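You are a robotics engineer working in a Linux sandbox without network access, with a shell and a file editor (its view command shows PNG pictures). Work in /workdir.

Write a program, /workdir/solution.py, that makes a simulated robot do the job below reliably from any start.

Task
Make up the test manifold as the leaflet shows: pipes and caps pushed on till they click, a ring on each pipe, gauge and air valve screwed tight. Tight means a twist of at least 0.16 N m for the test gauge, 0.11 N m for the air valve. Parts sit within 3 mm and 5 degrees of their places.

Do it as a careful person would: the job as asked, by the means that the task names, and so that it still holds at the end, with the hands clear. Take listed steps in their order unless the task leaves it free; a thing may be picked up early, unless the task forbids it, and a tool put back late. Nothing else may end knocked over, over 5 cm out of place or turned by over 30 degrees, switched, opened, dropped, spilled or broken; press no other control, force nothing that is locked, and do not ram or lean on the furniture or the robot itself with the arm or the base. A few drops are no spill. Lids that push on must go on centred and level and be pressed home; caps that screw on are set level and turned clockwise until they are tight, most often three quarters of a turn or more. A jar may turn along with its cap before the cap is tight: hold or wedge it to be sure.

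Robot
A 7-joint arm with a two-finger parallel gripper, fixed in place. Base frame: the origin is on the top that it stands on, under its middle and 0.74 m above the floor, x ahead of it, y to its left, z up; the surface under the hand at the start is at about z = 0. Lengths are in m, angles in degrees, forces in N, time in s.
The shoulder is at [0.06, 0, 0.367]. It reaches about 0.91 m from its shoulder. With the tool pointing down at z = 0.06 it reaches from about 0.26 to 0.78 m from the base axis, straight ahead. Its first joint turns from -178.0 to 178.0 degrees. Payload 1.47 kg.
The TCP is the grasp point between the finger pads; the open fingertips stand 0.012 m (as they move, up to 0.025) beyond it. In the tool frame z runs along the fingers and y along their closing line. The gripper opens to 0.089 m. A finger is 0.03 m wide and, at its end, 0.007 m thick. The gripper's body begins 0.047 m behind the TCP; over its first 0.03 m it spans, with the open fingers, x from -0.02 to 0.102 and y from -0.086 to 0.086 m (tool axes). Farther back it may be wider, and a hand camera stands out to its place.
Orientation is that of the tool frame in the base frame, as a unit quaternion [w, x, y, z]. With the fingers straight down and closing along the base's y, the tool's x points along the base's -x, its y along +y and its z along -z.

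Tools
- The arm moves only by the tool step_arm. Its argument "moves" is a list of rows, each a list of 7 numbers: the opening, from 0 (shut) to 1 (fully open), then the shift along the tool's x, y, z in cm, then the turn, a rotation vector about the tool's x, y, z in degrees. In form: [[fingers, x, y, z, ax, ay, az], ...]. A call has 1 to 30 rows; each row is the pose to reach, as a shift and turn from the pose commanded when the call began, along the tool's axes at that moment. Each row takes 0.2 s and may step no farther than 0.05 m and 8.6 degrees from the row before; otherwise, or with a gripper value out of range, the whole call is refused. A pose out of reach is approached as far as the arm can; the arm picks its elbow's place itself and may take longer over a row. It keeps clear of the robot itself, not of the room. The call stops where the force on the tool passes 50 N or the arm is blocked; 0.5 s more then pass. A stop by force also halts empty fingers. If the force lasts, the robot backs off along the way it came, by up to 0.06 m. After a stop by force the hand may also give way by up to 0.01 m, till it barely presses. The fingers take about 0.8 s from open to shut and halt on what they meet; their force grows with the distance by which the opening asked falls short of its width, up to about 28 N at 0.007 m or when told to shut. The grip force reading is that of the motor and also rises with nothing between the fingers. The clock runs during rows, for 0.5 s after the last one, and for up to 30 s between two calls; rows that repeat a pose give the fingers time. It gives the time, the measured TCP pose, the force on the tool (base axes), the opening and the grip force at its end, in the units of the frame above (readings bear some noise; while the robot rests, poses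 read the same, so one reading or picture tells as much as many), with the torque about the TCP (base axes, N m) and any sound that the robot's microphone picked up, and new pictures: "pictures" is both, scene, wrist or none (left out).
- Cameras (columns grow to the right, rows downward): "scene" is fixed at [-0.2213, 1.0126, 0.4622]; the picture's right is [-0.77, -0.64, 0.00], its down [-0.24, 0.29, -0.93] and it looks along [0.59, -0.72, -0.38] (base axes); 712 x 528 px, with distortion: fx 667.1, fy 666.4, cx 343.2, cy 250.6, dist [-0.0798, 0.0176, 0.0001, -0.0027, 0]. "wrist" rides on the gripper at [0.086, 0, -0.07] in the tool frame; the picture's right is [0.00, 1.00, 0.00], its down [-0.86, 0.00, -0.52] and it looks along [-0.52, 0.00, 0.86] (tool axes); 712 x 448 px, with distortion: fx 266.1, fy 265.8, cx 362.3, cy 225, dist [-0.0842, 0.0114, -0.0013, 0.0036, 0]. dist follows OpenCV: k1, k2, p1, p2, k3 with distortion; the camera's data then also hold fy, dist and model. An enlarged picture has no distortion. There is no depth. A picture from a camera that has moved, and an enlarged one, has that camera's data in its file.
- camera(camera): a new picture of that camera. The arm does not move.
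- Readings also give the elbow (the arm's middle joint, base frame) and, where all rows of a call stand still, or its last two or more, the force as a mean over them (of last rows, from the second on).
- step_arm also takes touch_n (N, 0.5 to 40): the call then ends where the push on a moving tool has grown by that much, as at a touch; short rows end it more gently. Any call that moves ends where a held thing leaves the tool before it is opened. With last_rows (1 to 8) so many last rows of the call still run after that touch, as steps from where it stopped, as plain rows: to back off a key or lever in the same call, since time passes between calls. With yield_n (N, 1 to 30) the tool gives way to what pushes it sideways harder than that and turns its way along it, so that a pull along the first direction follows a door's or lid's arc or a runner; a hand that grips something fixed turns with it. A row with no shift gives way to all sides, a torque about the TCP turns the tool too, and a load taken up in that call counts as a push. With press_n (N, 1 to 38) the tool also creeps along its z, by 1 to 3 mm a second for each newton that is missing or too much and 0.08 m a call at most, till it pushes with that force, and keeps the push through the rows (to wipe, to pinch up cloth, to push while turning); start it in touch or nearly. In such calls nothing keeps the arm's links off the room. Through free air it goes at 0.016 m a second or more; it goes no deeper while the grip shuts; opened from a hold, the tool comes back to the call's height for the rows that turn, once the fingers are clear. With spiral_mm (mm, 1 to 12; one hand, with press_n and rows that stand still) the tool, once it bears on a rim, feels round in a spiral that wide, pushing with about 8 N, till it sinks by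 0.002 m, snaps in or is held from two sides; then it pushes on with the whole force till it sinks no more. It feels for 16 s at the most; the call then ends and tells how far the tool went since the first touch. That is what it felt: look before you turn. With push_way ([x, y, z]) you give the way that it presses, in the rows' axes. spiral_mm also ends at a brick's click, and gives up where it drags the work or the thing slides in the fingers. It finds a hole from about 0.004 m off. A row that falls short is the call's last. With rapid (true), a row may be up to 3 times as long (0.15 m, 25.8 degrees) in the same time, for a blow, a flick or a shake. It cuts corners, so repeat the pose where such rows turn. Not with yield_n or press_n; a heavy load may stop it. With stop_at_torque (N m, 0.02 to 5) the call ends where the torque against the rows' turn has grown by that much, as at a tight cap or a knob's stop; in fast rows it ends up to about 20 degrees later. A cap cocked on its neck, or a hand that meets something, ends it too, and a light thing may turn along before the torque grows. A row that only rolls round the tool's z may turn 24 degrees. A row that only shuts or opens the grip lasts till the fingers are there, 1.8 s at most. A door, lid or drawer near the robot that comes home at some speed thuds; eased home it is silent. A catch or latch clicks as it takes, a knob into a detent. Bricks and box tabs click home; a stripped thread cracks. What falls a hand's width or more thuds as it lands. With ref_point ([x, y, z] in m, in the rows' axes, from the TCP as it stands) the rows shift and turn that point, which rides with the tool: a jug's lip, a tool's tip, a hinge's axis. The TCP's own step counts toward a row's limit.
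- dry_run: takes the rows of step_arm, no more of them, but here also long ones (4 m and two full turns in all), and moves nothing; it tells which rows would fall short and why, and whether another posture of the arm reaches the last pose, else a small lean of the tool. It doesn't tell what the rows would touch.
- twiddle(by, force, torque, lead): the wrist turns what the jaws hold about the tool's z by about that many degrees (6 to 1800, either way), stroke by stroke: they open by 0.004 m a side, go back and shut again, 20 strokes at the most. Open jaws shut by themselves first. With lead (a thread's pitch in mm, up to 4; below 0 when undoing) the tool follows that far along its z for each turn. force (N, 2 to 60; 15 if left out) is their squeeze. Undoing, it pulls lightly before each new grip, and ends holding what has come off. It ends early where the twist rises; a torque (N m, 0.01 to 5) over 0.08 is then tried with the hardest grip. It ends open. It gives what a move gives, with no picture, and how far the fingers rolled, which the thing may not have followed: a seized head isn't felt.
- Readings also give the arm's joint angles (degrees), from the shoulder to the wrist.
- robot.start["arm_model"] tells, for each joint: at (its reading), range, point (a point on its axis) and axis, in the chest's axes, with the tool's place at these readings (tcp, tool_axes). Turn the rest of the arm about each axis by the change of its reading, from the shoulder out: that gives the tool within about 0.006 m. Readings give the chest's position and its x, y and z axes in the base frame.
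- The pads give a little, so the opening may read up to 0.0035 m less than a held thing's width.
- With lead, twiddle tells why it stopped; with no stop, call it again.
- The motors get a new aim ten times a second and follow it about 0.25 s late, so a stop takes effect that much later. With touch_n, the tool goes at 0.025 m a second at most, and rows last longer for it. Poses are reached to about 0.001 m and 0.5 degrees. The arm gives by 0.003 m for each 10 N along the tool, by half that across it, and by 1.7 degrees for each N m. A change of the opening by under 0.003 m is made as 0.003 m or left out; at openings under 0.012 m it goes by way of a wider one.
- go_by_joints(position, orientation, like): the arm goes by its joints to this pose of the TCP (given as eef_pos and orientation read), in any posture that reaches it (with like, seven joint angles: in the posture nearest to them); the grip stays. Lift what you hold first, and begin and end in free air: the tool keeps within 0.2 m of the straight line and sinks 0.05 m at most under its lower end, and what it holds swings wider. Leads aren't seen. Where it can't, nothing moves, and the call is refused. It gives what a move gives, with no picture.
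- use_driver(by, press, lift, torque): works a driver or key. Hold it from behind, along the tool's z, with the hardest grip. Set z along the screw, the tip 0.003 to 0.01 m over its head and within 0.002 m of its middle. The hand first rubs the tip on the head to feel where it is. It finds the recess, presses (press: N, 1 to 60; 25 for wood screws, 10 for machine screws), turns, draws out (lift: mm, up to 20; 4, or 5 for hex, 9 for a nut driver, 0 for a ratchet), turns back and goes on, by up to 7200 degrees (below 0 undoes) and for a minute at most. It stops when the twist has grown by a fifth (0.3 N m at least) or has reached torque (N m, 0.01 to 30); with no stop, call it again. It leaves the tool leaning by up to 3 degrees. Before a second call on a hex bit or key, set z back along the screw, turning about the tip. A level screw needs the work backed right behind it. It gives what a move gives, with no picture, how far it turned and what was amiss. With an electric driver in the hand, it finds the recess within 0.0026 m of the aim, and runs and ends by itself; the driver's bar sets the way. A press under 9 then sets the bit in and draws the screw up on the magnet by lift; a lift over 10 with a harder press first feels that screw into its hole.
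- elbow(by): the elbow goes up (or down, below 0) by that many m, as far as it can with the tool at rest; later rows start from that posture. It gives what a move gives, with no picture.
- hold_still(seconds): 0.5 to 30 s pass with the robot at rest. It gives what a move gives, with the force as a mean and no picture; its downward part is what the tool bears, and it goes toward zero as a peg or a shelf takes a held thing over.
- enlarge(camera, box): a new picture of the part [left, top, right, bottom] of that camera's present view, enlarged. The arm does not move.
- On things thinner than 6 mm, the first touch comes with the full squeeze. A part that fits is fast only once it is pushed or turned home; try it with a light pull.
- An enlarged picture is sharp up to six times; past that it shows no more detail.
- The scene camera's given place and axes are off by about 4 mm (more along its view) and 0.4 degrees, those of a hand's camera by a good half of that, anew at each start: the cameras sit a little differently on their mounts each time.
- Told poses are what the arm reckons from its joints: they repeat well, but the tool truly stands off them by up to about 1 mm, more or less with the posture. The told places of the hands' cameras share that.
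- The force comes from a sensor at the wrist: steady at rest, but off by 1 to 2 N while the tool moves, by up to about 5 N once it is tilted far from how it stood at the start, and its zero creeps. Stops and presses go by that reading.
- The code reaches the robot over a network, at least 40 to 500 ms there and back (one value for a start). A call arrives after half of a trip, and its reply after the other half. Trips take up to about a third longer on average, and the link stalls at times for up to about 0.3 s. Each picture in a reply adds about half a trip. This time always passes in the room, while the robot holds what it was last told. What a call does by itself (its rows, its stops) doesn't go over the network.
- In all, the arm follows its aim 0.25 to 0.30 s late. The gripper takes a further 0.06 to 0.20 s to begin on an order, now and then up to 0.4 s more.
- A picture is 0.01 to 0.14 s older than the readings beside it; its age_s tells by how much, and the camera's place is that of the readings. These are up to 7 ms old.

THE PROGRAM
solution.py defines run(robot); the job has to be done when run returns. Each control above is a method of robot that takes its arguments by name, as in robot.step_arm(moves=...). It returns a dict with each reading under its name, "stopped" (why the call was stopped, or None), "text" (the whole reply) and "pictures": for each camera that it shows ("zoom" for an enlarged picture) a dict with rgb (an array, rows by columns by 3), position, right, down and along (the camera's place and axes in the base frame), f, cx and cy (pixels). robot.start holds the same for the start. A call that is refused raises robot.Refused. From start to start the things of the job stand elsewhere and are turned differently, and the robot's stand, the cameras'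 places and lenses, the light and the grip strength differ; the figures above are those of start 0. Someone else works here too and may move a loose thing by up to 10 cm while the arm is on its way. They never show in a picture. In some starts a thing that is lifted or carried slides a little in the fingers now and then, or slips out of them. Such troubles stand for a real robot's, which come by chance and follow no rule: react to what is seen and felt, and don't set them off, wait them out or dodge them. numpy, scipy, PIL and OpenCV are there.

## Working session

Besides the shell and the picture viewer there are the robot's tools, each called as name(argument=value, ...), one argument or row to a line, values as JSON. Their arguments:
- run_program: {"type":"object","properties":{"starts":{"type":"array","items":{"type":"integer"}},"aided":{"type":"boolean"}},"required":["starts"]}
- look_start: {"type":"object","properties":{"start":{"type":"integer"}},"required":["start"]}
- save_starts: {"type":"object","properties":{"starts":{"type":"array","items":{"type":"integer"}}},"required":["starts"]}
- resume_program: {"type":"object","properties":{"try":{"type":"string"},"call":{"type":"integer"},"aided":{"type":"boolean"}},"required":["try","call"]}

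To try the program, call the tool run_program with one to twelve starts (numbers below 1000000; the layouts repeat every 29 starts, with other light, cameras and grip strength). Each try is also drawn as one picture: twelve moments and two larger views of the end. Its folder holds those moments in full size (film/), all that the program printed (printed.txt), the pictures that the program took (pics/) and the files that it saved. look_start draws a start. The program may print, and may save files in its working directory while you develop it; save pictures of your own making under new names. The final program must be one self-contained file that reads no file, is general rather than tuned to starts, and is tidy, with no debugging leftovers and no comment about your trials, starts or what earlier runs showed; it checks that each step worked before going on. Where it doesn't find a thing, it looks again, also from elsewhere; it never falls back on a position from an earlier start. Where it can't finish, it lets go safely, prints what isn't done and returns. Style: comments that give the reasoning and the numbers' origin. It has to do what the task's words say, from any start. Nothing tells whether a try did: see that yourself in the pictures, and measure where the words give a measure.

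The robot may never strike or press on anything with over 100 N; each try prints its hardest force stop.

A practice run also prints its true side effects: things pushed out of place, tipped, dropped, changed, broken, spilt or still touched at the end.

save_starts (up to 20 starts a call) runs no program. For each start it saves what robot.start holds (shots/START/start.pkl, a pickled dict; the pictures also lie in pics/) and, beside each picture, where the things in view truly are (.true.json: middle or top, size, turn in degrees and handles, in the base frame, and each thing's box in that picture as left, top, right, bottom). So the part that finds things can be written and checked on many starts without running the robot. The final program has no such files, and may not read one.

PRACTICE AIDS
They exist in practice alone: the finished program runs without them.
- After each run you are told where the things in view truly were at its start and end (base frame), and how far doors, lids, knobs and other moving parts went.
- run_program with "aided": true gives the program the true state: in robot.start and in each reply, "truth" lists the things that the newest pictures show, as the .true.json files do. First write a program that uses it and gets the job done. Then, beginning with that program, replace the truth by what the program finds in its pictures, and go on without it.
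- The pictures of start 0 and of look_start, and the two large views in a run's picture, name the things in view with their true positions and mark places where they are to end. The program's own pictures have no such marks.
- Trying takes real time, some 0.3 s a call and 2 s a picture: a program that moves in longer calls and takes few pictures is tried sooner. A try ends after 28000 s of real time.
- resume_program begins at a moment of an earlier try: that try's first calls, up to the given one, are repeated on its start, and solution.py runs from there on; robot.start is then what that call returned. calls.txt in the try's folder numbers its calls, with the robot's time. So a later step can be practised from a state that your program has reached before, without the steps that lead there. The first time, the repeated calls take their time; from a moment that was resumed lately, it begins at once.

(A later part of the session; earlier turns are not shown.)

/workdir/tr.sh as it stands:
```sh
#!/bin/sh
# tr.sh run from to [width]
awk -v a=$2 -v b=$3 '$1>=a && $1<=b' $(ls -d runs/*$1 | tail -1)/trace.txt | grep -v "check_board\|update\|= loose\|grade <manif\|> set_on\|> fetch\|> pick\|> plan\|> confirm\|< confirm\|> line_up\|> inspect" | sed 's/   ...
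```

```bash
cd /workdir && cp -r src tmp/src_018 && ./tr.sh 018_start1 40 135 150
```

```text
40 . J[-55 15 -3 125 2 37 -1] [ 319.6 -420.8 183.6] F [-0.2 0.1 -0.1] Tz 0.0 w 88.9 
41 . 2r [ 1. -0.01 -0. ] [ 320. -420.9 183.8] F [-0.4 0.1 -0.2] Tz 0.0 w 88.9 
42 . pic 11 [217, 36, 506, 218]
42 < plan ((0.437 P[ 340.4 -467. 24.3]z[-0. -0. -1.]x-80 G52 [ 0. 0. 1000.]) (0.229 P[ 561.7 -122.7 24.3]z[-0. 0. -1.]x180 G52 [ 0. 0. 1000.]))
43 . 2r [ 0.72 0. -0. ] [ 320.5 -421.7 183.4] F [-0.2 0.2 -0.4] Tz 0.01 w 64.0 
44 . J[-58 35 -1 111 1 35 20] [ 339.8 -466.7 94.1] F [-0.2 0.3 -0.8] Tz 0.02 w 64.0 
45 . 2r [0.72 0. 0. ] [ 340.1 -466.6 94.5] F [ 0. -0.1 -0.1] Tz 0.01 w 64.0 
46 . pic 12 [239, 121, 459, 260]
46 grade <test gauge [ 373.9 -506.4 12. ] tilt90.0 yaw-139.6> 1.03
47 . 2r [ 0.72 -0. 0.01] [ 340.1 -466.6 94.5] F [ 0. 0. -0.1] Tz 0.01 w 64.0 
48 . 5r [0.72 7. 0. ] {'touch_n': 5} [ 340.2 -467.2 24.4] F [ 0. -0.2 -0.3] Tz 0.01 w 64.0 
49 . 2r [0.5 0. 0. ] [ 340. -467.2 24.4] F [-0.1 -0.2 -0. ] Tz 0.01 w 52.2 
50 . 7r [ 0.5 -7. 0. ] [ 340. -466.4 94.1] F [ 0. 0.2 -1.1] Tz 0.0 w 52.2 
50 > put_down test gauge (0.229 P[ 561.7 -122.7 24.3]z[-0. 0. -1.]x180 G52 [ 0. 0. 1000.])
51 . J[-57 27 -3 111 2 42 19] [ 338.9 -467. 154.2] F [-0.1 -0.1 -1. ] Tz 0.0 w 52.2 
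52 . J[ 5 24 -19 117 12 40 158] [ 561.4 -122.8 154.2] F [-0.5 0.2 -1.2] Tz 0.0 w 52.2 
53 . J[ 4 32 -18 117 18 33 154] [ 562.3 -122.6 94.1] F [-0.5 0. -0.8] Tz 0.01 w 51.4 
54 . 2r [0.5 0. 0. ] [ 562.1 -122.7 94.3] F [-0.3 -0.2 -0.8] Tz 0.0 w 51.4 
55 . 4r [ 0.5 5.5 -0. ] {'touch_n': 5} [ 561.9 -122.2 39.1] F [-0.2 0.2 -1. ] Tz 0.01 w 51.4 
56 . 12r [ 0.5 1.7 -0. ] {'touch_n': 4} [ 561.7 -122.6 26.2] F [0. 0. 0.] Tz 0.01 w 51.4 STOP  10: touch 
57 . 2r [0.72 0. 0. ] [ 561.7 -122.5 26.1] F [-0.2 -0. -0. ] Tz 0.0 w 64.4 
58 . 7r [ 0.72 -7. 0. ] [ 561. -122.5 96.1] F [-0.2 0.3 -0.3] Tz 0.01 w 64.4 
58 > look [ 550.4 -129.2 12. ] 0.080 0.250 20
59 . J[-15 27 0 103 0 62 0] [ 558. -130.3 188.4] F [ 0. -0.2 0. ] Tz 0.01 w 64.4 
60 . 2r [ 0.72 -0. 0. ] [ 557.9 -130.4 188.3] F [-0. -0.3 -0. ] Tz 0.01 w 64.4 
61 . pic 13 [230, 40, 494, 205]
61 < plan ((3.776 P[ 568.1 -113.4 26.2]z[-0.52 -0.69 -0.5 ]x-127 G52 [ 0. 0. 1000.]) None)
62 . 2r [ 0.72 0. -0. ] [ 557.9 -130.4 188.3] F [-0.1 -0.2 -0. ] Tz 0.0 w 64.4 
63 . J[ 33 74 -45 72 -2 85 127] [ 568.1 -113.1 96.2] F [-0.1 1. 0.5] Tz 0.12 w 64.4 
64 . 2r [ 0.72 -0.01 0. ] [ 568.2 -112.7 96.4] F [0.8 1. 0.4] Tz 0.01 w 64.4 
65 . pic 14 [280, 255, 453, 364]
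65 grade <test gauge [ 514. -142. 12.] tilt90.0 yaw113.0> 1.05
66 . 2r [ 0.72 -0.03 -0.01] [ 568.2 -112.8 96.4] F [0.7 1.1 0.4] Tz 0.03 w 64.4 
67 . 5r [ 0.72 3.5 -0. ] {'touch_n': 5} [ 568.4 -113. 26.4] F [0.4 0.7 0.7] Tz 0.03 w 64.4 
68 . 2r [ 0.5 -0. -0. ] [ 568.6 -113. 26.7] F [0.5 0.8 1. ] Tz 0.06 w 52.2 
69 . 7r [ 0.5 -3.5 -0. ] [ 568.2 -113.4 96.3] F [ 0.2 1.1 -0.4] Tz 0.09 w 52.2 
69 < fetch None
69 > insert [test gauge (-65, 40)]
70 . J[ 37 61 -50 77 -7 92 122] [ 568.5 -113.1 216.5] F [ 0.4 0.7 -0.2] Tz 0.03 w 52.2 
71 . J[-12 46 -26 88 18 81 62] [ 480.9 -250.5 128.3] F [ 0.7 -0.3 -0.9] Tz 0.05 w 52.2 
72 . J[-60 30 -3 100 44 70 3] [ 427.4 -403.4 216. ] F [ 0.1 0.5 -1.6] Tz -0.04 w 52.2 
73 . J[-60 36 -2 100 46 65 -2] [ 428.8 -403.2 156.8] F [ 0.3 0.5 -1.7] Tz -0.01 w 52.2 
74 . 2r [ 0.5 -0. 0. ] [ 428.6 -403. 156.8] F [ 0.3 0.6 -1.5] Tz -0.03 w 52.2 
74 > sight_in [test gauge (-65, 40)] P[15.4 25.9 55.9]z[-0.44 -0.5 -0.75]x106
75 . pic 15 [300, 133, 525, 275]
75 < sight_in (P[ 436.2 -389.8 95. ]z[ 0. -0. 1.]x173 [ 434.6 -388.6 70.1])
75 INHAND test gauge true-prior [ 1.3 -0. -1.2] true-fit [ 0.7 1. -1. ] tilt 0 fit 0 pic 15
76 . 2r [ 0.5 -0.02 -0.03] [ 426.9 -401.9 157.5] F [ 0.2 0.2 -1.5] Tz -0.01 w 52.2 
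76 < line_up P[ 426.9 -401.5 132. ]z[ 0.49 0.45 -0.75]x-81
77 . 23r [0.5 2.63 0. ] {'touch_n': 4} [ 427.2 -402.7 129.6] F [ 1.3 -1.4 -2.6] Tz -0.08 w 52.2 STOP  20: touch 
77 > is_on [test gauge (-65, 40)] P[ 426.9 -401.5 132. ]z[ 0.49 0.45 -0.75]x-81
78 . 7r [ 0.5 -0.38 -0. ] {'touch_n': 4} [ 426.6 -401.3 135.3] F [-0.3 0.3 -1.3] Tz -0.05 w 52.2 
78 < is_on False
79 . 2r [ 0.5 -0. -0. ] {'press_n': 8, 'spiral_mm': 4} [ 425.8 -402.6 125.2] F [-1.1 -0.6 5.3] Tz -0.02 w 52.2 STOP  2: it sank and bears again, or is
79 > is_on [test gauge (-65, 40)] P[ 426.9 -401.5 132. ]z[ 0.49 0.45 -0.75]x-81
80 . 7r [ 0.5 -0.38 -0. ] {'touch_n': 4} [ 426.4 -402.9 125.6] F [-0.2 0.1 -1.6] Tz -0.02 w 52.2 STOP  5: touch 
80 < is_on True
80 < insert P[ 426.4 -402.9 132. ]z[ 0.48 0.46 -0.75]x-80
81 . 2r [0.5 0. 0. ] [ 426.6 -403.4 125.2] F [-0.5 0.5 -1.6] Tz -0.04 w 52.2 
82 . 2r [0.72 0. 0. ] [ 426.6 -403.4 125.2] F [-0.2 0.5 -1. ] Tz -0.05 w 64.0 
83 . 5r [ 0.72 -3.6 0. ] [ 426.4 -403.1 173.2] F [-0.1 0.3 -1. ] Tz -0.04 w 64.0 
83 > secure [test gauge (-65, 40)]
83 > look [ 435.3 -389.2 103. ] 0.070 0.220 45
84 . J[-45 42 -1 68 0 92 0] [ 449.9 -403.8 249.9] F [ 0. 0.1 -0.1] Tz 0.03 w 64.0 
85 . 2r [ 0.72 -0.01 0. ] [ 450. -403.9 250.3] F [ 0.1 0.1 -0.1] Tz 0.02 w 64.0 
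86 . pic 16 [240, 44, 482, 197]
87 . pic 17 [174, 0, 540, 230]
87 grade <test gauge [ 434. -388.1 57.9] tilt0.0 yaw-5.9> 0.08
87 < secure False
87 PRINT test gauge: the test gauge does not sit right
87 > regroup [test gauge (-65, 40)]
87 > clear_hand test gauge
88 . 2r [ 0.72 -0.93 0. ] [ 450.4 -404.2 260.4] F [ 0. -0.1 -0.4] Tz 0.02 w 64.0 
88 > refind_board
88 > look [ 369. -348.2 0. ] 0.250 0.450
89 . J[-46 -5 -2 117 0 66 0] [ 367. -344.8 368.7] F [-0.3 0.1 0.2] Tz 0.01 w 64.0 
90 . 2r [ 0.72 -0.02 -0. ] [ 367.4 -345. 368.5] F [-0.3 0.5 -0.1] Tz 0.01 w 64.0 
91 . pic 18 [155, 0, 571, 262]
91 > look_round [ 450. -403.9 250.3] test gauge
91 > circle_round [ 450. -403.9 0. ] 0.130 0.310 22
91 > look [ 450. -403.9 0. ] 0.130 0.310 22 -179.951
92 . J[-43 38 0 79 -6 75 -24] [ 482.1 -412.1 229.6] F [ 0.2 0. -0.2] Tz 0.01 w 64.0 
93 . 2r [ 0.72 -0. -0. ] [ 481.7 -412.1 230.1] F [0. 0.1 0. ] Tz 0.02 w 64.0 
94 . pic 19 [186, 0, 539, 222]
94 > look [ 450. -403.9 0. ] 0.130 0.310 22 -89.951
95 . J[-29 3 -5 145 -74 22 110] [ 416.6 -267.8 185.9] F [-0.6 1. 0.2] Tz 0.04 w 64.0 
96 . 2r [ 0.72 -0. 0. ] [ 417.1 -268.9 186.2] F [-0.4 0.8 0.4] Tz 0.03 w 64.0 
97 . pic 20 [191, 36, 536, 253]
97 > look [ 450. -403.9 0. ] 0.130 0.310 22 0.049
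98 . J[ -76 20 -3 130 -113 -33 59] [ 316.3 -365. 186.4] F [-0.5 0.9 -0.3] Tz -0.06 w 64.0 
99 . 2r [ 0.72 0.01 -0. ] [ 316.3 -364.8 186.3] F [-0.6 1. -0.4] Tz -0.07 w 64.0 
100 . pic 21 [191, 35, 536, 252]
100 > look [ 450. -403.9 0. ] 0.130 0.310 22 90.049
101 . J[ -65 8 -11 118 -136 -46 91] [ 316.4 -364.6 305.6] F [-0.8 1. -0.5] Tz -0.06 w 64.0 
102 . J[-58 22 -4 95 -66 18 58] [ 403.7 -640.6 414.6] F [-0.2 1.8 0.7] Tz 0.02 w 64.0 
103 . J[-54 35 7 73 2 83 27] [ 458.5 -434.8 290.4] F [-0.3 -0.3 -0.2] Tz 0.0 w 64.0 
104 . J[-54 38 6 78 2 75 27] [ 458.7 -435.8 229.8] F [ 0.3 0.1 -0.3] Tz 0.02 w 64.0 
105 . 2r [0.72 0. 0. ] [ 458.6 -435.6 230.4] F [-0.1 0.1 -0.1] Tz 0.01 w 64.0 
106 . pic 22 [187, 0, 539, 221]
106 < circle_round list
106 < look_round None
106 < regroup None
106 > look [ 446.5 -377.8 98.7] 0.080 0.250 20
107 . J[-44 27 -1 87 1 78 -1] [ 451.7 -382.8 274.2] F [ 0.2 -0.1 -0.2] Tz 0.01 w 64.0 
108 . 2r [ 0.72 -0.01 0. ] [ 451.8 -382.9 275.1] F [-0.2 -0.1 -0.2] Tz 0.0 w 64.0 
109 . pic 23 [230, 38, 495, 205]
109 < plan ((5.858 P[ 451.9 -378.9 129.5]z[-0.08 -0.26 -0.96]x89 G52 [ 0. 0. 1000.]) None)
110 . 2r [ 0.72 -0. -0. ] [ 451.8 -382.8 275. ] F [-0.2 -0.2 -0.2] Tz 0.01 w 64.0 
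111 . J[ -37 20 -3 116 -21 40 -112] [ 451.8 -378.8 199.3] F [-0.6 0.3 0.1] Tz 0.04 w 64.0 
112 . 2r [ 0.72 -0. -0. ] [ 451.8 -378.9 199.4] F [-0.6 0.2 0.1] Tz 0.04 w 64.0 
113 . pic 24 [262, 92, 469, 222]
113 grade <test gauge [ 433.2 -390.3 64. ] tilt27.1 yaw172.6> 0.87
114 . 2r [0.72 0.02 0.18] [ 452.3 -379.8 199.5] F [-0.5 0.3 0.3] Tz 0.03 w 64.0 
115 . 5r [0.72 6.74 0. ] {'touch_n': 5} [ 452. -379.3 129.7] F [-0.3 0.1 0.2] Tz 0.04 w 64.0 
116 . 2r [ 0.5 -0. 0. ] [ 451.7 -379.3 130.1] F [-0.7 0.3 0.7] Tz 0.05 w 50.4 
117 . 7r [ 0.5 -6.74 0. ] [ 452.2 -379.3 200. ] F [-0.6 0.6 -0.7] Tz 0.05 w 50.4 
117 < fetch None
117 > insert [test gauge (-65, 40)]
118 . J[ -63 23 13 119 17 31 -149] [ 428.3 -398. 163.1] F [-0.6 0.4 -1.1] Tz -0.02 w 50.4 
119 . 2r [0.5 0. 0. ] [ 428.2 -397.8 163.8] F [-0.6 0.3 -0.9] Tz -0.02 w 50.4 
119 > sight_in [test gauge (-65, 40)] P[ 6.3 -13.1 68. ]z[ 0.07 0.26 -0.96]x-89
120 . pic 25 [262, 168, 424, 270]
120 < sight_in (P[ 433.8 -389. 95.5]z[-0. 0. 1.]x173 [ 434.1 -388.8 70.1])
120 INHAND test gauge true-prior [-0.3 -0.6 0.7] true-fit [0.2 1. 0.6] tilt 1 fit 0 pic 25
121 . 2r [ 0.5 0.02 -0.12] [ 428.2 -397.8 163.5] F [-0.6 0.2 -0.8] Tz -0.02 w 50.4 
121 < line_up P[ 428.6 -397.6 138.4]z[ 0.27 0.04 -0.96]x84
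122 . 23r [0.5 3.37 0. ] {'touch_n': 4} [ 428.9 -397.7 136.8] F [-0.4 -0.2 -0.9] Tz 0.0 w 50.4 STOP  19: touch 
122 > is_on [test gauge (-65, 40)] P[ 428.6 -397.6 138.4]z[ 0.27 0.04 -0.96]x84
123 . 7r [ 0.5 -0.48 -0. ] {'touch_n': 4} [ 429.1 -397.9 141.7] F [-0.5 0.2 -0.8] Tz -0.01 w 50.4 
123 < is_on False
124 . 2r [ 0.5 0. -0. ] {'press_n': 8, 'spiral_mm': 4} [ 427.3 -395.6 129.2] F [-1.2 1.2 6.7] Tz 0.11 w 50.4 
124 > is_on [test gauge (-65, 40)] P[ 428.6 -397.6 138.4]z[ 0.27 0.04 -0.96]x84
125 . 7r [ 0.5 -0.48 0. ] {'touch_n': 4} [ 427.2 -395.6 129.2] F [-1. 0.5 -0.2] Tz 0.0 w 50.4 STOP  7: touch 
125 < is_on True
125 < insert P[ 427.2 -395.6 138.4]z[ 0.27 0.05 -0.96]x83
126 . 2r [ 0.5 -0. 0. ] [ 427.2 -395.6 129.2] F [-1.1 0.5 -0.2] Tz 0.0 w 50.4 
127 . 2r [ 0.72 -0. 0. ] [ 427.2 -395.6 129.2] F [-0.7 0.4 -0.2] Tz 0.0 w 64.4 
128 . 6r [ 0.72 -4.62 0. ] [ 427.1 -395.5 177.5] F [-0.3 0.4 -0.2] Tz -0.01 w 64.4 
128 > secure [test gauge (-65, 40)]
128 > look [ 434.2 -387.9 103. ] 0.070 0.220 45
129 . J[-45 41 -1 69 1 92 0] [ 449. -402.5 250.4] F [-0.1 -0.2 -0.6] Tz 0.02 w 64.4 
130 . 2r [ 0.72 -0.01 0. ] [ 448.9 -402.4 250.3] F [ 0. -0.3 -0.4] Tz 0.02 w 64.4 
131 . pic 26 [241, 45, 484, 197]
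132 . pic 27 [175, 0, 542, 231]
132 grade <test gauge [ 433.2 -384.6 61. ] tilt0.0 yaw-133.2> 0.30
132 < secure False
132 PRINT test gauge: the test gauge does not sit right
132 > regroup [test gauge (-65, 40)]
132 > clear_hand test gauge
133 . 2r [ 0.72 -0.93 -0. ] [ 448.7 -402. 260.5] F [-0.1 -0.1 -0.5] Tz 0.0 w 64.4 
133 > refind_board
133 > look [ 367.8 -345.3 0. ] 0.250 0.450
134 . J[-45 -6 -3 117 0 65 0] [ 366.2 -341.8 368.9] F [-0.4 0. 0.2] Tz 0.02 w 64.4 
135 . 2r [ 0.72 -0.02 -0. ] [ 366.4 -342.2 368.7] F [-0.5 0.1 0.2] Tz 0.02 w 64.4 
```

```bash
cd /workdir && for s in 3 5 9 16 10 11 12; do echo "== $s"; grep -B1 -A2 "> is_on \[\(test gauge\|air valve\)" runs/018_start$s/trace.txt | grep -v "^--" | sed 's/  */ /g; s/stopped in row//; s/z\[.*//' | cut -d' ' -f2,4- | cut -c1-135 | grep -v "< is_on"; done
```

```text
== 3
83 . 23r [0.5 2.47 0. ] {'touch_n': 4} [522.8 19.2 120.1] F [0.4 0.3 0.2] Tz -0.01 w 52.1 STOP  22: touch 
83 > is_on [test gauge (-65, 40)] P[522.1 19.9 127.3]
84 . 6r [ 0.5 -0.35 0. ] {'touch_n': 4} [522.8 19.2 120.1] F [0.3 0.1 0. ] Tz -0.05 w 52.1 STOP  2: touch 
182 . 23r [0.14 2.48 0. ] {'touch_n': 4} [509.1 121.4 98.3] F [-0.7 0. -0.9] Tz -0.01 w 20.8 STOP  20: touch 
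182 > is_on [air valve (-110, -40)] P[509.2 121.1 100.6]
183 . 7r [ 0.14 -0.36 -0. ] {'touch_n': 4} [509.3 121.3 103.8] F [-0.3 0.1 -1.1] Tz 0.0 w 20.8 
184 . 2r [ 0.14 -0. -0. ] {'press_n': 8, 'spiral_mm': 4} [508.8 121.5 93.1] F [-1.6 -0.6 4.9] Tz -0.02 w 20.8 STOP  2: it sank and bear
184 > is_on [air valve (-110, -40)] P[509.2 121.1 100.6]
185 . 7r [ 0.14 -0.35 0. ] {'touch_n': 4} [508.7 121.6 93.2] F [-0.4 -0.2 -1.1] Tz -0.01 w 20.8 STOP  4: touch 
== 5
76 . 23r [0.5 2.48 0. ] {'touch_n': 4} [522.9 -52.1 120.5] F [0.2 1.8 1.4] Tz 0.16 w 52.0 STOP  23: touch 
76 > is_on [test gauge (-65, 40)] P[522.9 -52.2 127.8]
77 . 7r [ 0.5 -0.36 -0. ] {'touch_n': 4} [522.9 -52. 120.5] F [0.6 1.4 0.3] Tz 0.16 w 52.0 STOP  4: touch 
158 . 23r [0.14 3.03 0. ] {'touch_n': 4} [506.8 49.8 96. ] F [-0.5 1. 0.8] Tz 0.11 w 20.8 STOP  21: touch 
158 > is_on [air valve (-110, -40)] P[507. 49.7 102.9]
159 . 7r [ 0.14 -0.43 -0. ] {'touch_n': 4} [506.8 49.8 96.1] F [0. 1.1 0. ] Tz 0.11 w 20.8 STOP  3: touch 
== 9
79 . 23r [ 0.5 2.48 -0. ] {'touch_n': 4} [ 407.1 -167.1 119.5] F [-0.5 -0.6 0.8] Tz -0.07 w 52.0 STOP  22: touch 
79 > is_on [test gauge (-65, 40)] P[ 407.2 -167. 127.1]
80 . 7r [ 0.5 -0.35 -0. ] {'touch_n': 4} [ 407. -167.2 119.5] F [-0.5 -0.6 0.5] Tz -0.06 w 52.0 STOP  3: touch 
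178 . 23r [ 0.14 2.47 -0. ] {'touch_n': 4} [310.6 -97.3 92. ] F [-0.1 0.4 0.2] Tz -0.03 w 20.8 STOP  22: touch 
178 > is_on [air valve (-110, -40)] P[310.9 -97.1 99.1]
179 . 7r [ 0.14 -0.35 0. ] {'touch_n': 4} [310.6 -97.4 92. ] F [ 0. 0.7 -0.1] Tz -0.03 w 20.8 STOP  3: touch 
== 16
51 . 23r [0.5 3.5 0. ] {'touch_n': 4} [389.6 235. 131.7] F [-0.1 -0.4 0.2] Tz -0.01 w 52.2 STOP  22: touch 
51 > is_on [test gauge (-65, 40)] P[389.4 235.1 139.4]
52 . 7r [ 0.5 -0.5 -0. ] {'touch_n': 4} [389.6 235. 131.7] F [ 0.1 -0.2 -0.1] Tz -0.01 w 52.2 STOP  3: touch 
134 . 23r [ 0.14 2.48 -0. ] {'touch_n': 4} [324. 295.3 93. ] F [-1. -0.1 0.3] Tz 0.03 w 20.7 STOP  22: touch 
134 > is_on [air valve (-110, -40)] P[324.4 295. 100.3]
135 . 7r [ 0.14 -0.36 -0. ] {'touch_n': 4} [324. 295.3 93.1] F [-1.2 0.4 -0.2] Tz 0.02 w 20.7 STOP  3: touch 
== 10
62 . 23r [0.5 2.15 0. ] {'touch_n': 4} [406.1 381. 119.7] F [0.7 0.2 0.4] Tz 0.04 w 52.0 STOP  22: touch 
62 > is_on [test gauge (-65, 40)] P[404.8 380.6 126.4]
63 . 7r [ 0.5 -0.31 -0. ] {'touch_n': 4} [406.1 381. 119.7] F [0.6 0.4 0.2] Tz 0.05 w 52.0 STOP  2: touch 
144 . 23r [0.14 2.47 0. ] {'touch_n': 4} [289.7 442.7 92.9] F [0.3 0.4 0.4] Tz -0.05 w 20.8 STOP  22: touch 
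144 > is_on [air valve (-110, -40)] P[290.1 442.8 100.8]
145 . 7r [ 0.14 -0.35 0. ] {'touch_n': 4} [289.7 442.7 92.9] F [ 0.2 0.5 -0.3] Tz -0.04 w 20.8 STOP  3: touch 
== 11
61 . 23r [0.5 3.03 0. ] {'touch_n': 4} [520.8 -49.2 126.2] F [ 2.5 -0.8 -1.9] Tz 0.03 w 52.0 STOP  21: touch 
61 > is_on [test gauge (-65, 40)] P[520.4 -49.1 133. ]
62 . 7r [ 0.5 -0.43 0. ] {'touch_n': 4} [520.5 -49. 126.2] F [0. 0.2 0. ] Tz 0.05 w 52.0 STOP  3: touch 
168 . 23r [ 0.14 2.48 -0. ] {'touch_n': 4} [487.4 71.7 93.2] F [-1.7 -0.8 2.8] Tz 0.15 w 20.9 STOP  22: touch 
168 > is_on [air valve (-110, -40)] P[487.6 70.8 100.8]
169 . 7r [ 0.14 -0.35 -0. ] {'touch_n': 4} [487.5 71.6 93.3] F [-1.7 -0.9 2.1] Tz 0.18 w 20.9 STOP  3: touch 
== 12
55 . 23r [ 0.5 2.39 -0. ] {'touch_n': 4} [368.5 406.3 120. ] F [0.2 0.6 0.5] Tz 0.01 w 50.0 STOP  22: touch 
55 > is_on [test gauge (-65, 40)] P[368.4 406.3 127.3]
56 . 7r [ 0.5 -0.34 -0. ] {'touch_n': 4} [368.5 406.3 120. ] F [ 0.6 0.8 -0.4] Tz -0.03 w 50.0 STOP  4: touch 
124 . 23r [ 0.5 3.5 -0. ] {'touch_n': 4} [362.5 388.1 137.7] F [ 0. -0.3 1.1] Tz 0.01 w 52.0 STOP  19: touch 
124 > is_on [test gauge (-65, 40)] P[362.6 388.5 138.1]
125 . 7r [ 0.5 -0.5 0. ] {'touch_n': 4} [362.9 388.9 142.9] F [ 0.2 0. -0.1] Tz 0.01 w 52.0 
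126 . 2r [0.5 0. 0. ] {'press_n': 8, 'spiral_mm': 4} [361.3 386.3 131.1] F [-1.2 -1.9 5.1] Tz 0.01 w 52.0 STOP  2: it sank and bears ag
126 > is_on [test gauge (-65, 40)] P[362.6 388.5 138.1]
127 . 7r [ 0.5 -0.5 0. ] {'touch_n': 4} [361.3 386.3 131.1] F [0. 0. 0.3] Tz 0.01 w 52.0 STOP  4: touch 
205 . 23r [ 0.14 3.03 -0. ] {'touch_n': 4} [317.6 285.6 95.8] F [ 0.4 -0.4 1.2] Tz 0.04 w 20.8 STOP  22: touch 
205 > is_on [air valve (-110, -40)] P[317.5 285.6 102.9]
206 . 7r [ 0.14 -0.43 -0. ] {'touch_n': 4} [317.7 285.7 95.9] F [ 0.1 -0.2 1.2] Tz 0.01 w 20.8 STOP  4: touch 
```

```bash
cd /workdir && export OMP_NUM_THREADS=1 OPENBLAS_NUM_THREADS=1 && cat dev/pv.py | head -30 && python dev/pv.py 018s1:15,16,25,26
```

```text
"""pv.py run:i,i run:i ... [-d] [-h] -> tmp/a.png"""
from log import *
ims=[];lab=[]
for a in sys.argv[1:]:
    if a[0]=='-': continue
    r,I=a.split(':');L=Log(r.replace('s','_start') if 'start' not in r else r)
    for i in map(int,I.split(',')):
        p=L.pic(i);B=L.bench(i);im=p.rgb.copy()
        if '-d' in sys.argv:
            for t in B.things(): draw(p,[t],STAND,im=im)
        ims.append(cv2.resize(im,(712,448)));lab.append(f'{r}:{i}')
n=len(ims);sheet(ims,'/workdir/tmp/a.png',min(n,2 if n<5 else 3 if n<10 else 4),1 if n<3 else .75 if n<5 else .6 if n<10 else .45,lab)
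```

View /workdir/tmp/a.png

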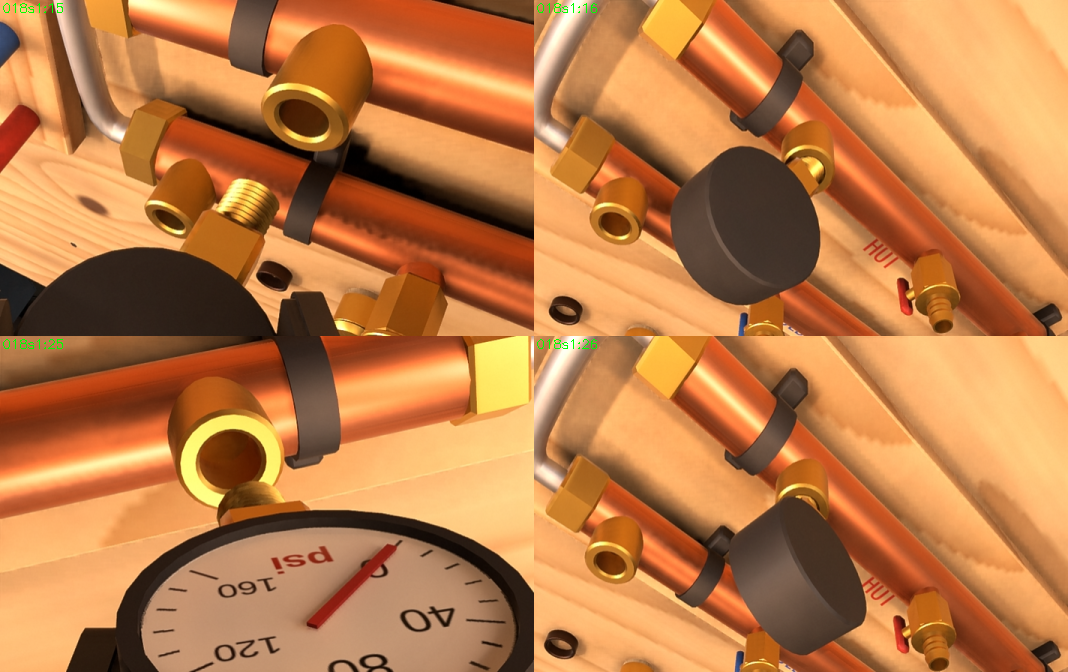

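```bash
cd /workdir && ./tr.sh 018_start12 38 135 150 | grep -v "> look\|^[0-9]* \. 2r \[ *0.72\|^[0-9]* \. J\|^[0-9]* \. 2r \[ *0.84"; grep -n "is_on\|spiral" runs/018_start1/trace.txt | sed -n 12,24p | sed 's/  */ /g' | cut -c1-200
```

```text
38 . 2r [1. 0. 0.] [644.9 212.9 183.8] F [-0.2 -0.1 0.1] Tz 0.01 w 88.8 
39 . pic 11 [221, 36, 507, 216]
39 < plan ((2.677 P[678.2 243.7 28.5]z[ 0.26 -0.66 -0.71]x-69 G52 [ 0. 0. 1000.]) None)
43 . pic 12 [267, 220, 467, 347]
43 grade <test gauge [685.6 187. 12. ] tilt90.0 yaw-174.3> 1.07
45 . 5r [0.72 4.95 0. ] {'touch_n': 5} [678.5 243.7 28.6] F [-0.7 0.4 0.1] Tz 0.06 w 64.0 
46 . 2r [0.5 0. 0. ] [678.7 243.7 28.7] F [-0.6 0.3 0.5] Tz 0.04 w 50.0 
47 . 7r [ 0.5 -4.95 0. ] [678.7 243.4 98.6] F [-0.1 0. -0.3] Tz 0.01 w 50.0 
47 > insert [test gauge (-65, 40)]
52 . 2r [ 0.5 -0.02 0. ] [367.9 406.5 152.1] F [ 0. 0.1 -0.5] Tz 0.01 w 50.0 
52 > sight_in [test gauge (-65, 40)] P[27.3 13.7 51. ]z[-0.68 -0.26 -0.68]x101
53 . pic 13 [264, 100, 517, 259]
53 < sight_in (P[363.9 390.8 94.7]z[ 0. -0. 1.]x-7 [364.4 390.4 70. ])
53 INHAND test gauge true-prior [ 0.3 -0.1 0.1] true-fit [ 1.1 -0.7 0.3] tilt 0 fit 0 pic 13
54 . 2r [0.5 0.01 0.01] [367.9 406.5 152.1] F [ 0. -0.2 -0.5] Tz 0.0 w 50.0 
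54 < line_up P[368.4 406.3 127.3]z[-0.27 -0.68 -0.68]x98
55 . 23r [ 0.5 2.39 -0. ] {'touch_n': 4} [368.5 406.3 120. ] F [0.2 0.6 0.5] Tz 0.01 w 50.0 STOP  22: touch 
55 > is_on [test gauge (-65, 40)] P[368.4 406.3 127.3]z[-0.27 -0.68 -0.68]x98
56 . 7r [ 0.5 -0.34 -0. ] {'touch_n': 4} [368.5 406.3 120. ] F [ 0.6 0.8 -0.4] Tz -0.03 w 50.0 STOP  4: touch 
56 < is_on True
56 < insert P[368.5 406.3 127.3]z[-0.27 -0.68 -0.68]x98
57 . 2r [ 0.5 0. -0. ] [368.5 406.3 120. ] F [0.4 0.5 0.2] Tz -0.03 w 50.0 
59 . 5r [ 0.72 -3.29 -0. ] [367.5 406.5 168.4] F [-0.3 0. 0.4] Tz 0.04 w 63.6 
59 > secure [test gauge (-65, 40)]
62 . pic 14 [254, 52, 472, 189]
63 . pic 15 [273, 0, 712, 276]
63 grade <test gauge [365. 390.5 60.6] tilt0.0 yaw-58.4> 0.36
63 < inspect <test gauge [-64.8 39.9 60.6] tilt0.0 yaw-58.4>
63 > screw [test gauge (-65, 40)]
67 . pic 16 [271, 150, 443, 258]
67 grade <test gauge [366. 390. 60.6] tilt0.0 yaw-49.6> 0.18
67 ! confirm the test gauge is not where it was
67 ! screw the test gauge is not where it was
67 ! secure the test gauge is not where it was
67 PRINT test gauge: the test gauge is not where it was
67 > regroup [test gauge (-65, 40)]
67 > clear_hand test gauge
68 . 4r [ 0.84 -3.05 -0. ] [364.7 390.3 220.2] F [0. 0. 0.1] Tz 0.02 w 75.6 
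68 > refind_board
71 . pic 17 [157, 0, 571, 261]
71 > circle_round [365.7 390.8 0. ] 0.130 0.310 22
74 . pic 18 [186, 32, 538, 254]
78 . pic 19 [186, 33, 538, 254]
82 . pic 20 [186, 0, 541, 223]
85 . pic 21 [185, 0, 541, 224]
85 < circle_round list
85 > secure [test gauge (-65, 40)]
88 . pic 22 [254, 51, 472, 188]
89 . pic 23 [273, 0, 712, 276]
89 grade <test gauge [365.1 390.1 61. ] tilt0.0 yaw-57.7> 0.34
89 < secure False
89 PRINT test gauge: the test gauge does not sit right
89 > regroup [test gauge (-65, 40)]
89 > clear_hand test gauge
90 > refind_board
93 . pic 24 [157, 0, 571, 261]
93 > circle_round [392.7 426.5 0. ] 0.130 0.310 22
96 . pic 25 [187, 33, 539, 254]
99 . pic 26 [186, 32, 539, 253]
103 . pic 27 [185, 0, 541, 224]
106 . pic 28 [187, 0, 542, 223]
106 < circle_round list
106 < look_round None
106 < regroup None
109 . pic 29 [227, 36, 497, 207]
109 < plan ((1.095 P[365.1 390.4 131.1]z[-0.01 0. -1. ]x-97 G52 [ 0. 0. 1000.]) None)
113 . pic 30 [265, 135, 460, 258]
113 grade <test gauge [364.6 391.7 62.8] tilt0.9 yaw-6.6> 0.79
115 . 5r [ 0.72 7. -0. ] {'touch_n': 5} [364.7 390.8 131.2] F [0.1 0.1 0.5] Tz 0.01 w 63.6 
116 . 2r [ 0.5 0. -0. ] [364.8 390.8 131.3] F [0.3 0. 0.7] Tz 0.01 w 52.0 
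117 . 7r [ 0.5 -7. -0. ] [364.8 390.7 201.6] F [ 0.4 0. -0.5] Tz 0.0 w 52.0 
117 > insert [test gauge (-65, 40)]
119 . 2r [ 0.5 -0. -0. ] [364.9 390.6 163.5] F [ 0.1 -0.1 0. ] Tz 0.0 w 52.0 
119 > sight_in [test gauge (-65, 40)] P[-0.6 -0.2 68.5]z[ 0.01 -0. -1. ]x-90
120 . pic 31 [275, 173, 447, 281]
120 < sight_in (P[365. 391.1 95.1]z[ 0. -0. 1.]x-7 [363. 388.8 69.7])
120 INHAND test gauge true-prior [-0.1 -1.6 -1. ] true-fit [-0. -2. -1.] tilt 1 fit 0 pic 31
121 . 2r [ 0.5 0.03 -0.06] [362.9 388.4 163.1] F [0.1 0.3 0. ] Tz 0.0 w 52.0 
121 > sight_in [test gauge (-65, 40)] P[-1. -0. 68.4]z[ 0.01 -0. -1. ]x-90
122 . pic 32 [278, 176, 446, 281]
122 < sight_in (P[363.2 388.9 94.7]z[-0. -0. 1.]x-7 [362.9 388.8 69.7])
122 INHAND test gauge true-prior [-0.1 -1.8 -0.6] true-fit [-0.1 -1.8 -0.6] tilt 1 fit 0 pic 32
123 . 2r [ 0.5 0. -0. ] [362.9 388.4 163.1] F [ 0. 0.5 -0.3] Tz 0.01 w 52.0 
123 < line_up P[362.6 388.5 138.1]z[ 0. -0.01 -1. ]x-97
124 . 23r [ 0.5 3.5 -0. ] {'touch_n': 4} [362.5 388.1 137.7] F [ 0. -0.3 1.1] Tz 0.01 w 52.0 STOP  19: touch 
124 > is_on [test gauge (-65, 40)] P[362.6 388.5 138.1]z[ 0. -0.01 -1. ]x-97
125 . 7r [ 0.5 -0.5 0. ] {'touch_n': 4} [362.9 388.9 142.9] F [ 0.2 0. -0.1] Tz 0.01 w 52.0 
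125 < is_on False
126 . 2r [0.5 0. 0. ] {'press_n': 8, 'spiral_mm': 4} [361.3 386.3 131.1] F [-1.2 -1.9 5.1] Tz 0.01 w 52.0 STOP  2: it sank and bears again, or is held
126 > is_on [test gauge (-65, 40)] P[362.6 388.5 138.1]z[ 0. -0.01 -1. ]x-97
127 . 7r [ 0.5 -0.5 0. ] {'touch_n': 4} [361.3 386.3 131.1] F [0. 0. 0.3] Tz 0.01 w 52.0 STOP  4: touch 
127 < is_on True
127 < insert P[361.3 386.3 138.1]z[-0. -0.01 -1. ]x-97
128 . 2r [0.5 0. 0. ] [361.3 386.3 131.1] F [ 0. -0. 0.4] Tz 0.01 w 52.0 
130 . 5r [ 0.72 -4.8 0. ] [361.3 386.4 179.4] F [0.2 0.1 0.5] Tz 0.0 w 64.0 
130 > secure [test gauge (-65, 40)]
133 . pic 33 [254, 52, 472, 189]
134 . pic 34 [273, 0, 712, 276]
134 grade <test gauge [361.2 385.6 62.8] tilt0.0 yaw-7.1> 0.68
134 < inspect <test gauge [-65. 40.1 62.8] tilt0.0 yaw-8.4>
134 > screw [test gauge (-65, 40)]
516: 296 738.9 < is_on True cpu0
666: 396 999.5 > is_on [air valve (-110, -40)] P[ 480. -279.8 100.6]z[-0.17 -0.69 -0.71]x76
668: 397 1001.1 < is_on True cpu0
785: 475 1182.8 > is_on [red pipe (25, 40)] P[ 340.8 -383.8 174.3]z[ 0. 0. -1.]x-29
786: 475 1182.8 < is_on True cpu0
948: 576 1350.7 > is_on [red pipe (115, 40)] P[ 250.5 -385.1 174.6]z[ 0. 0. -1.]x-44
949: 576 1350.7 < is_on True cpu0
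1006: 603 1405.1 > is_on [blue pipe (-20, -40)] P[ 384.5 -302.8 174.5]z[-0. -0. -1.]x-59
1007: 603 1405.1 < is_on True cpu0
1094: 653 1502.1 > is_on [blue pipe (70, -40)] P[ 294.1 -303.5 174.2]z[ 0. -0. -1.]x151
1095: 653 1502.1 < is_on True cpu0
1157: 685 1575.7 > is_on [ring (25, 40)] P[ 340.9 -381.6 198.3]z[-0.12 -0.49 -0.87]x76
1158: 685 1575.7 < is_on True cpu0
```

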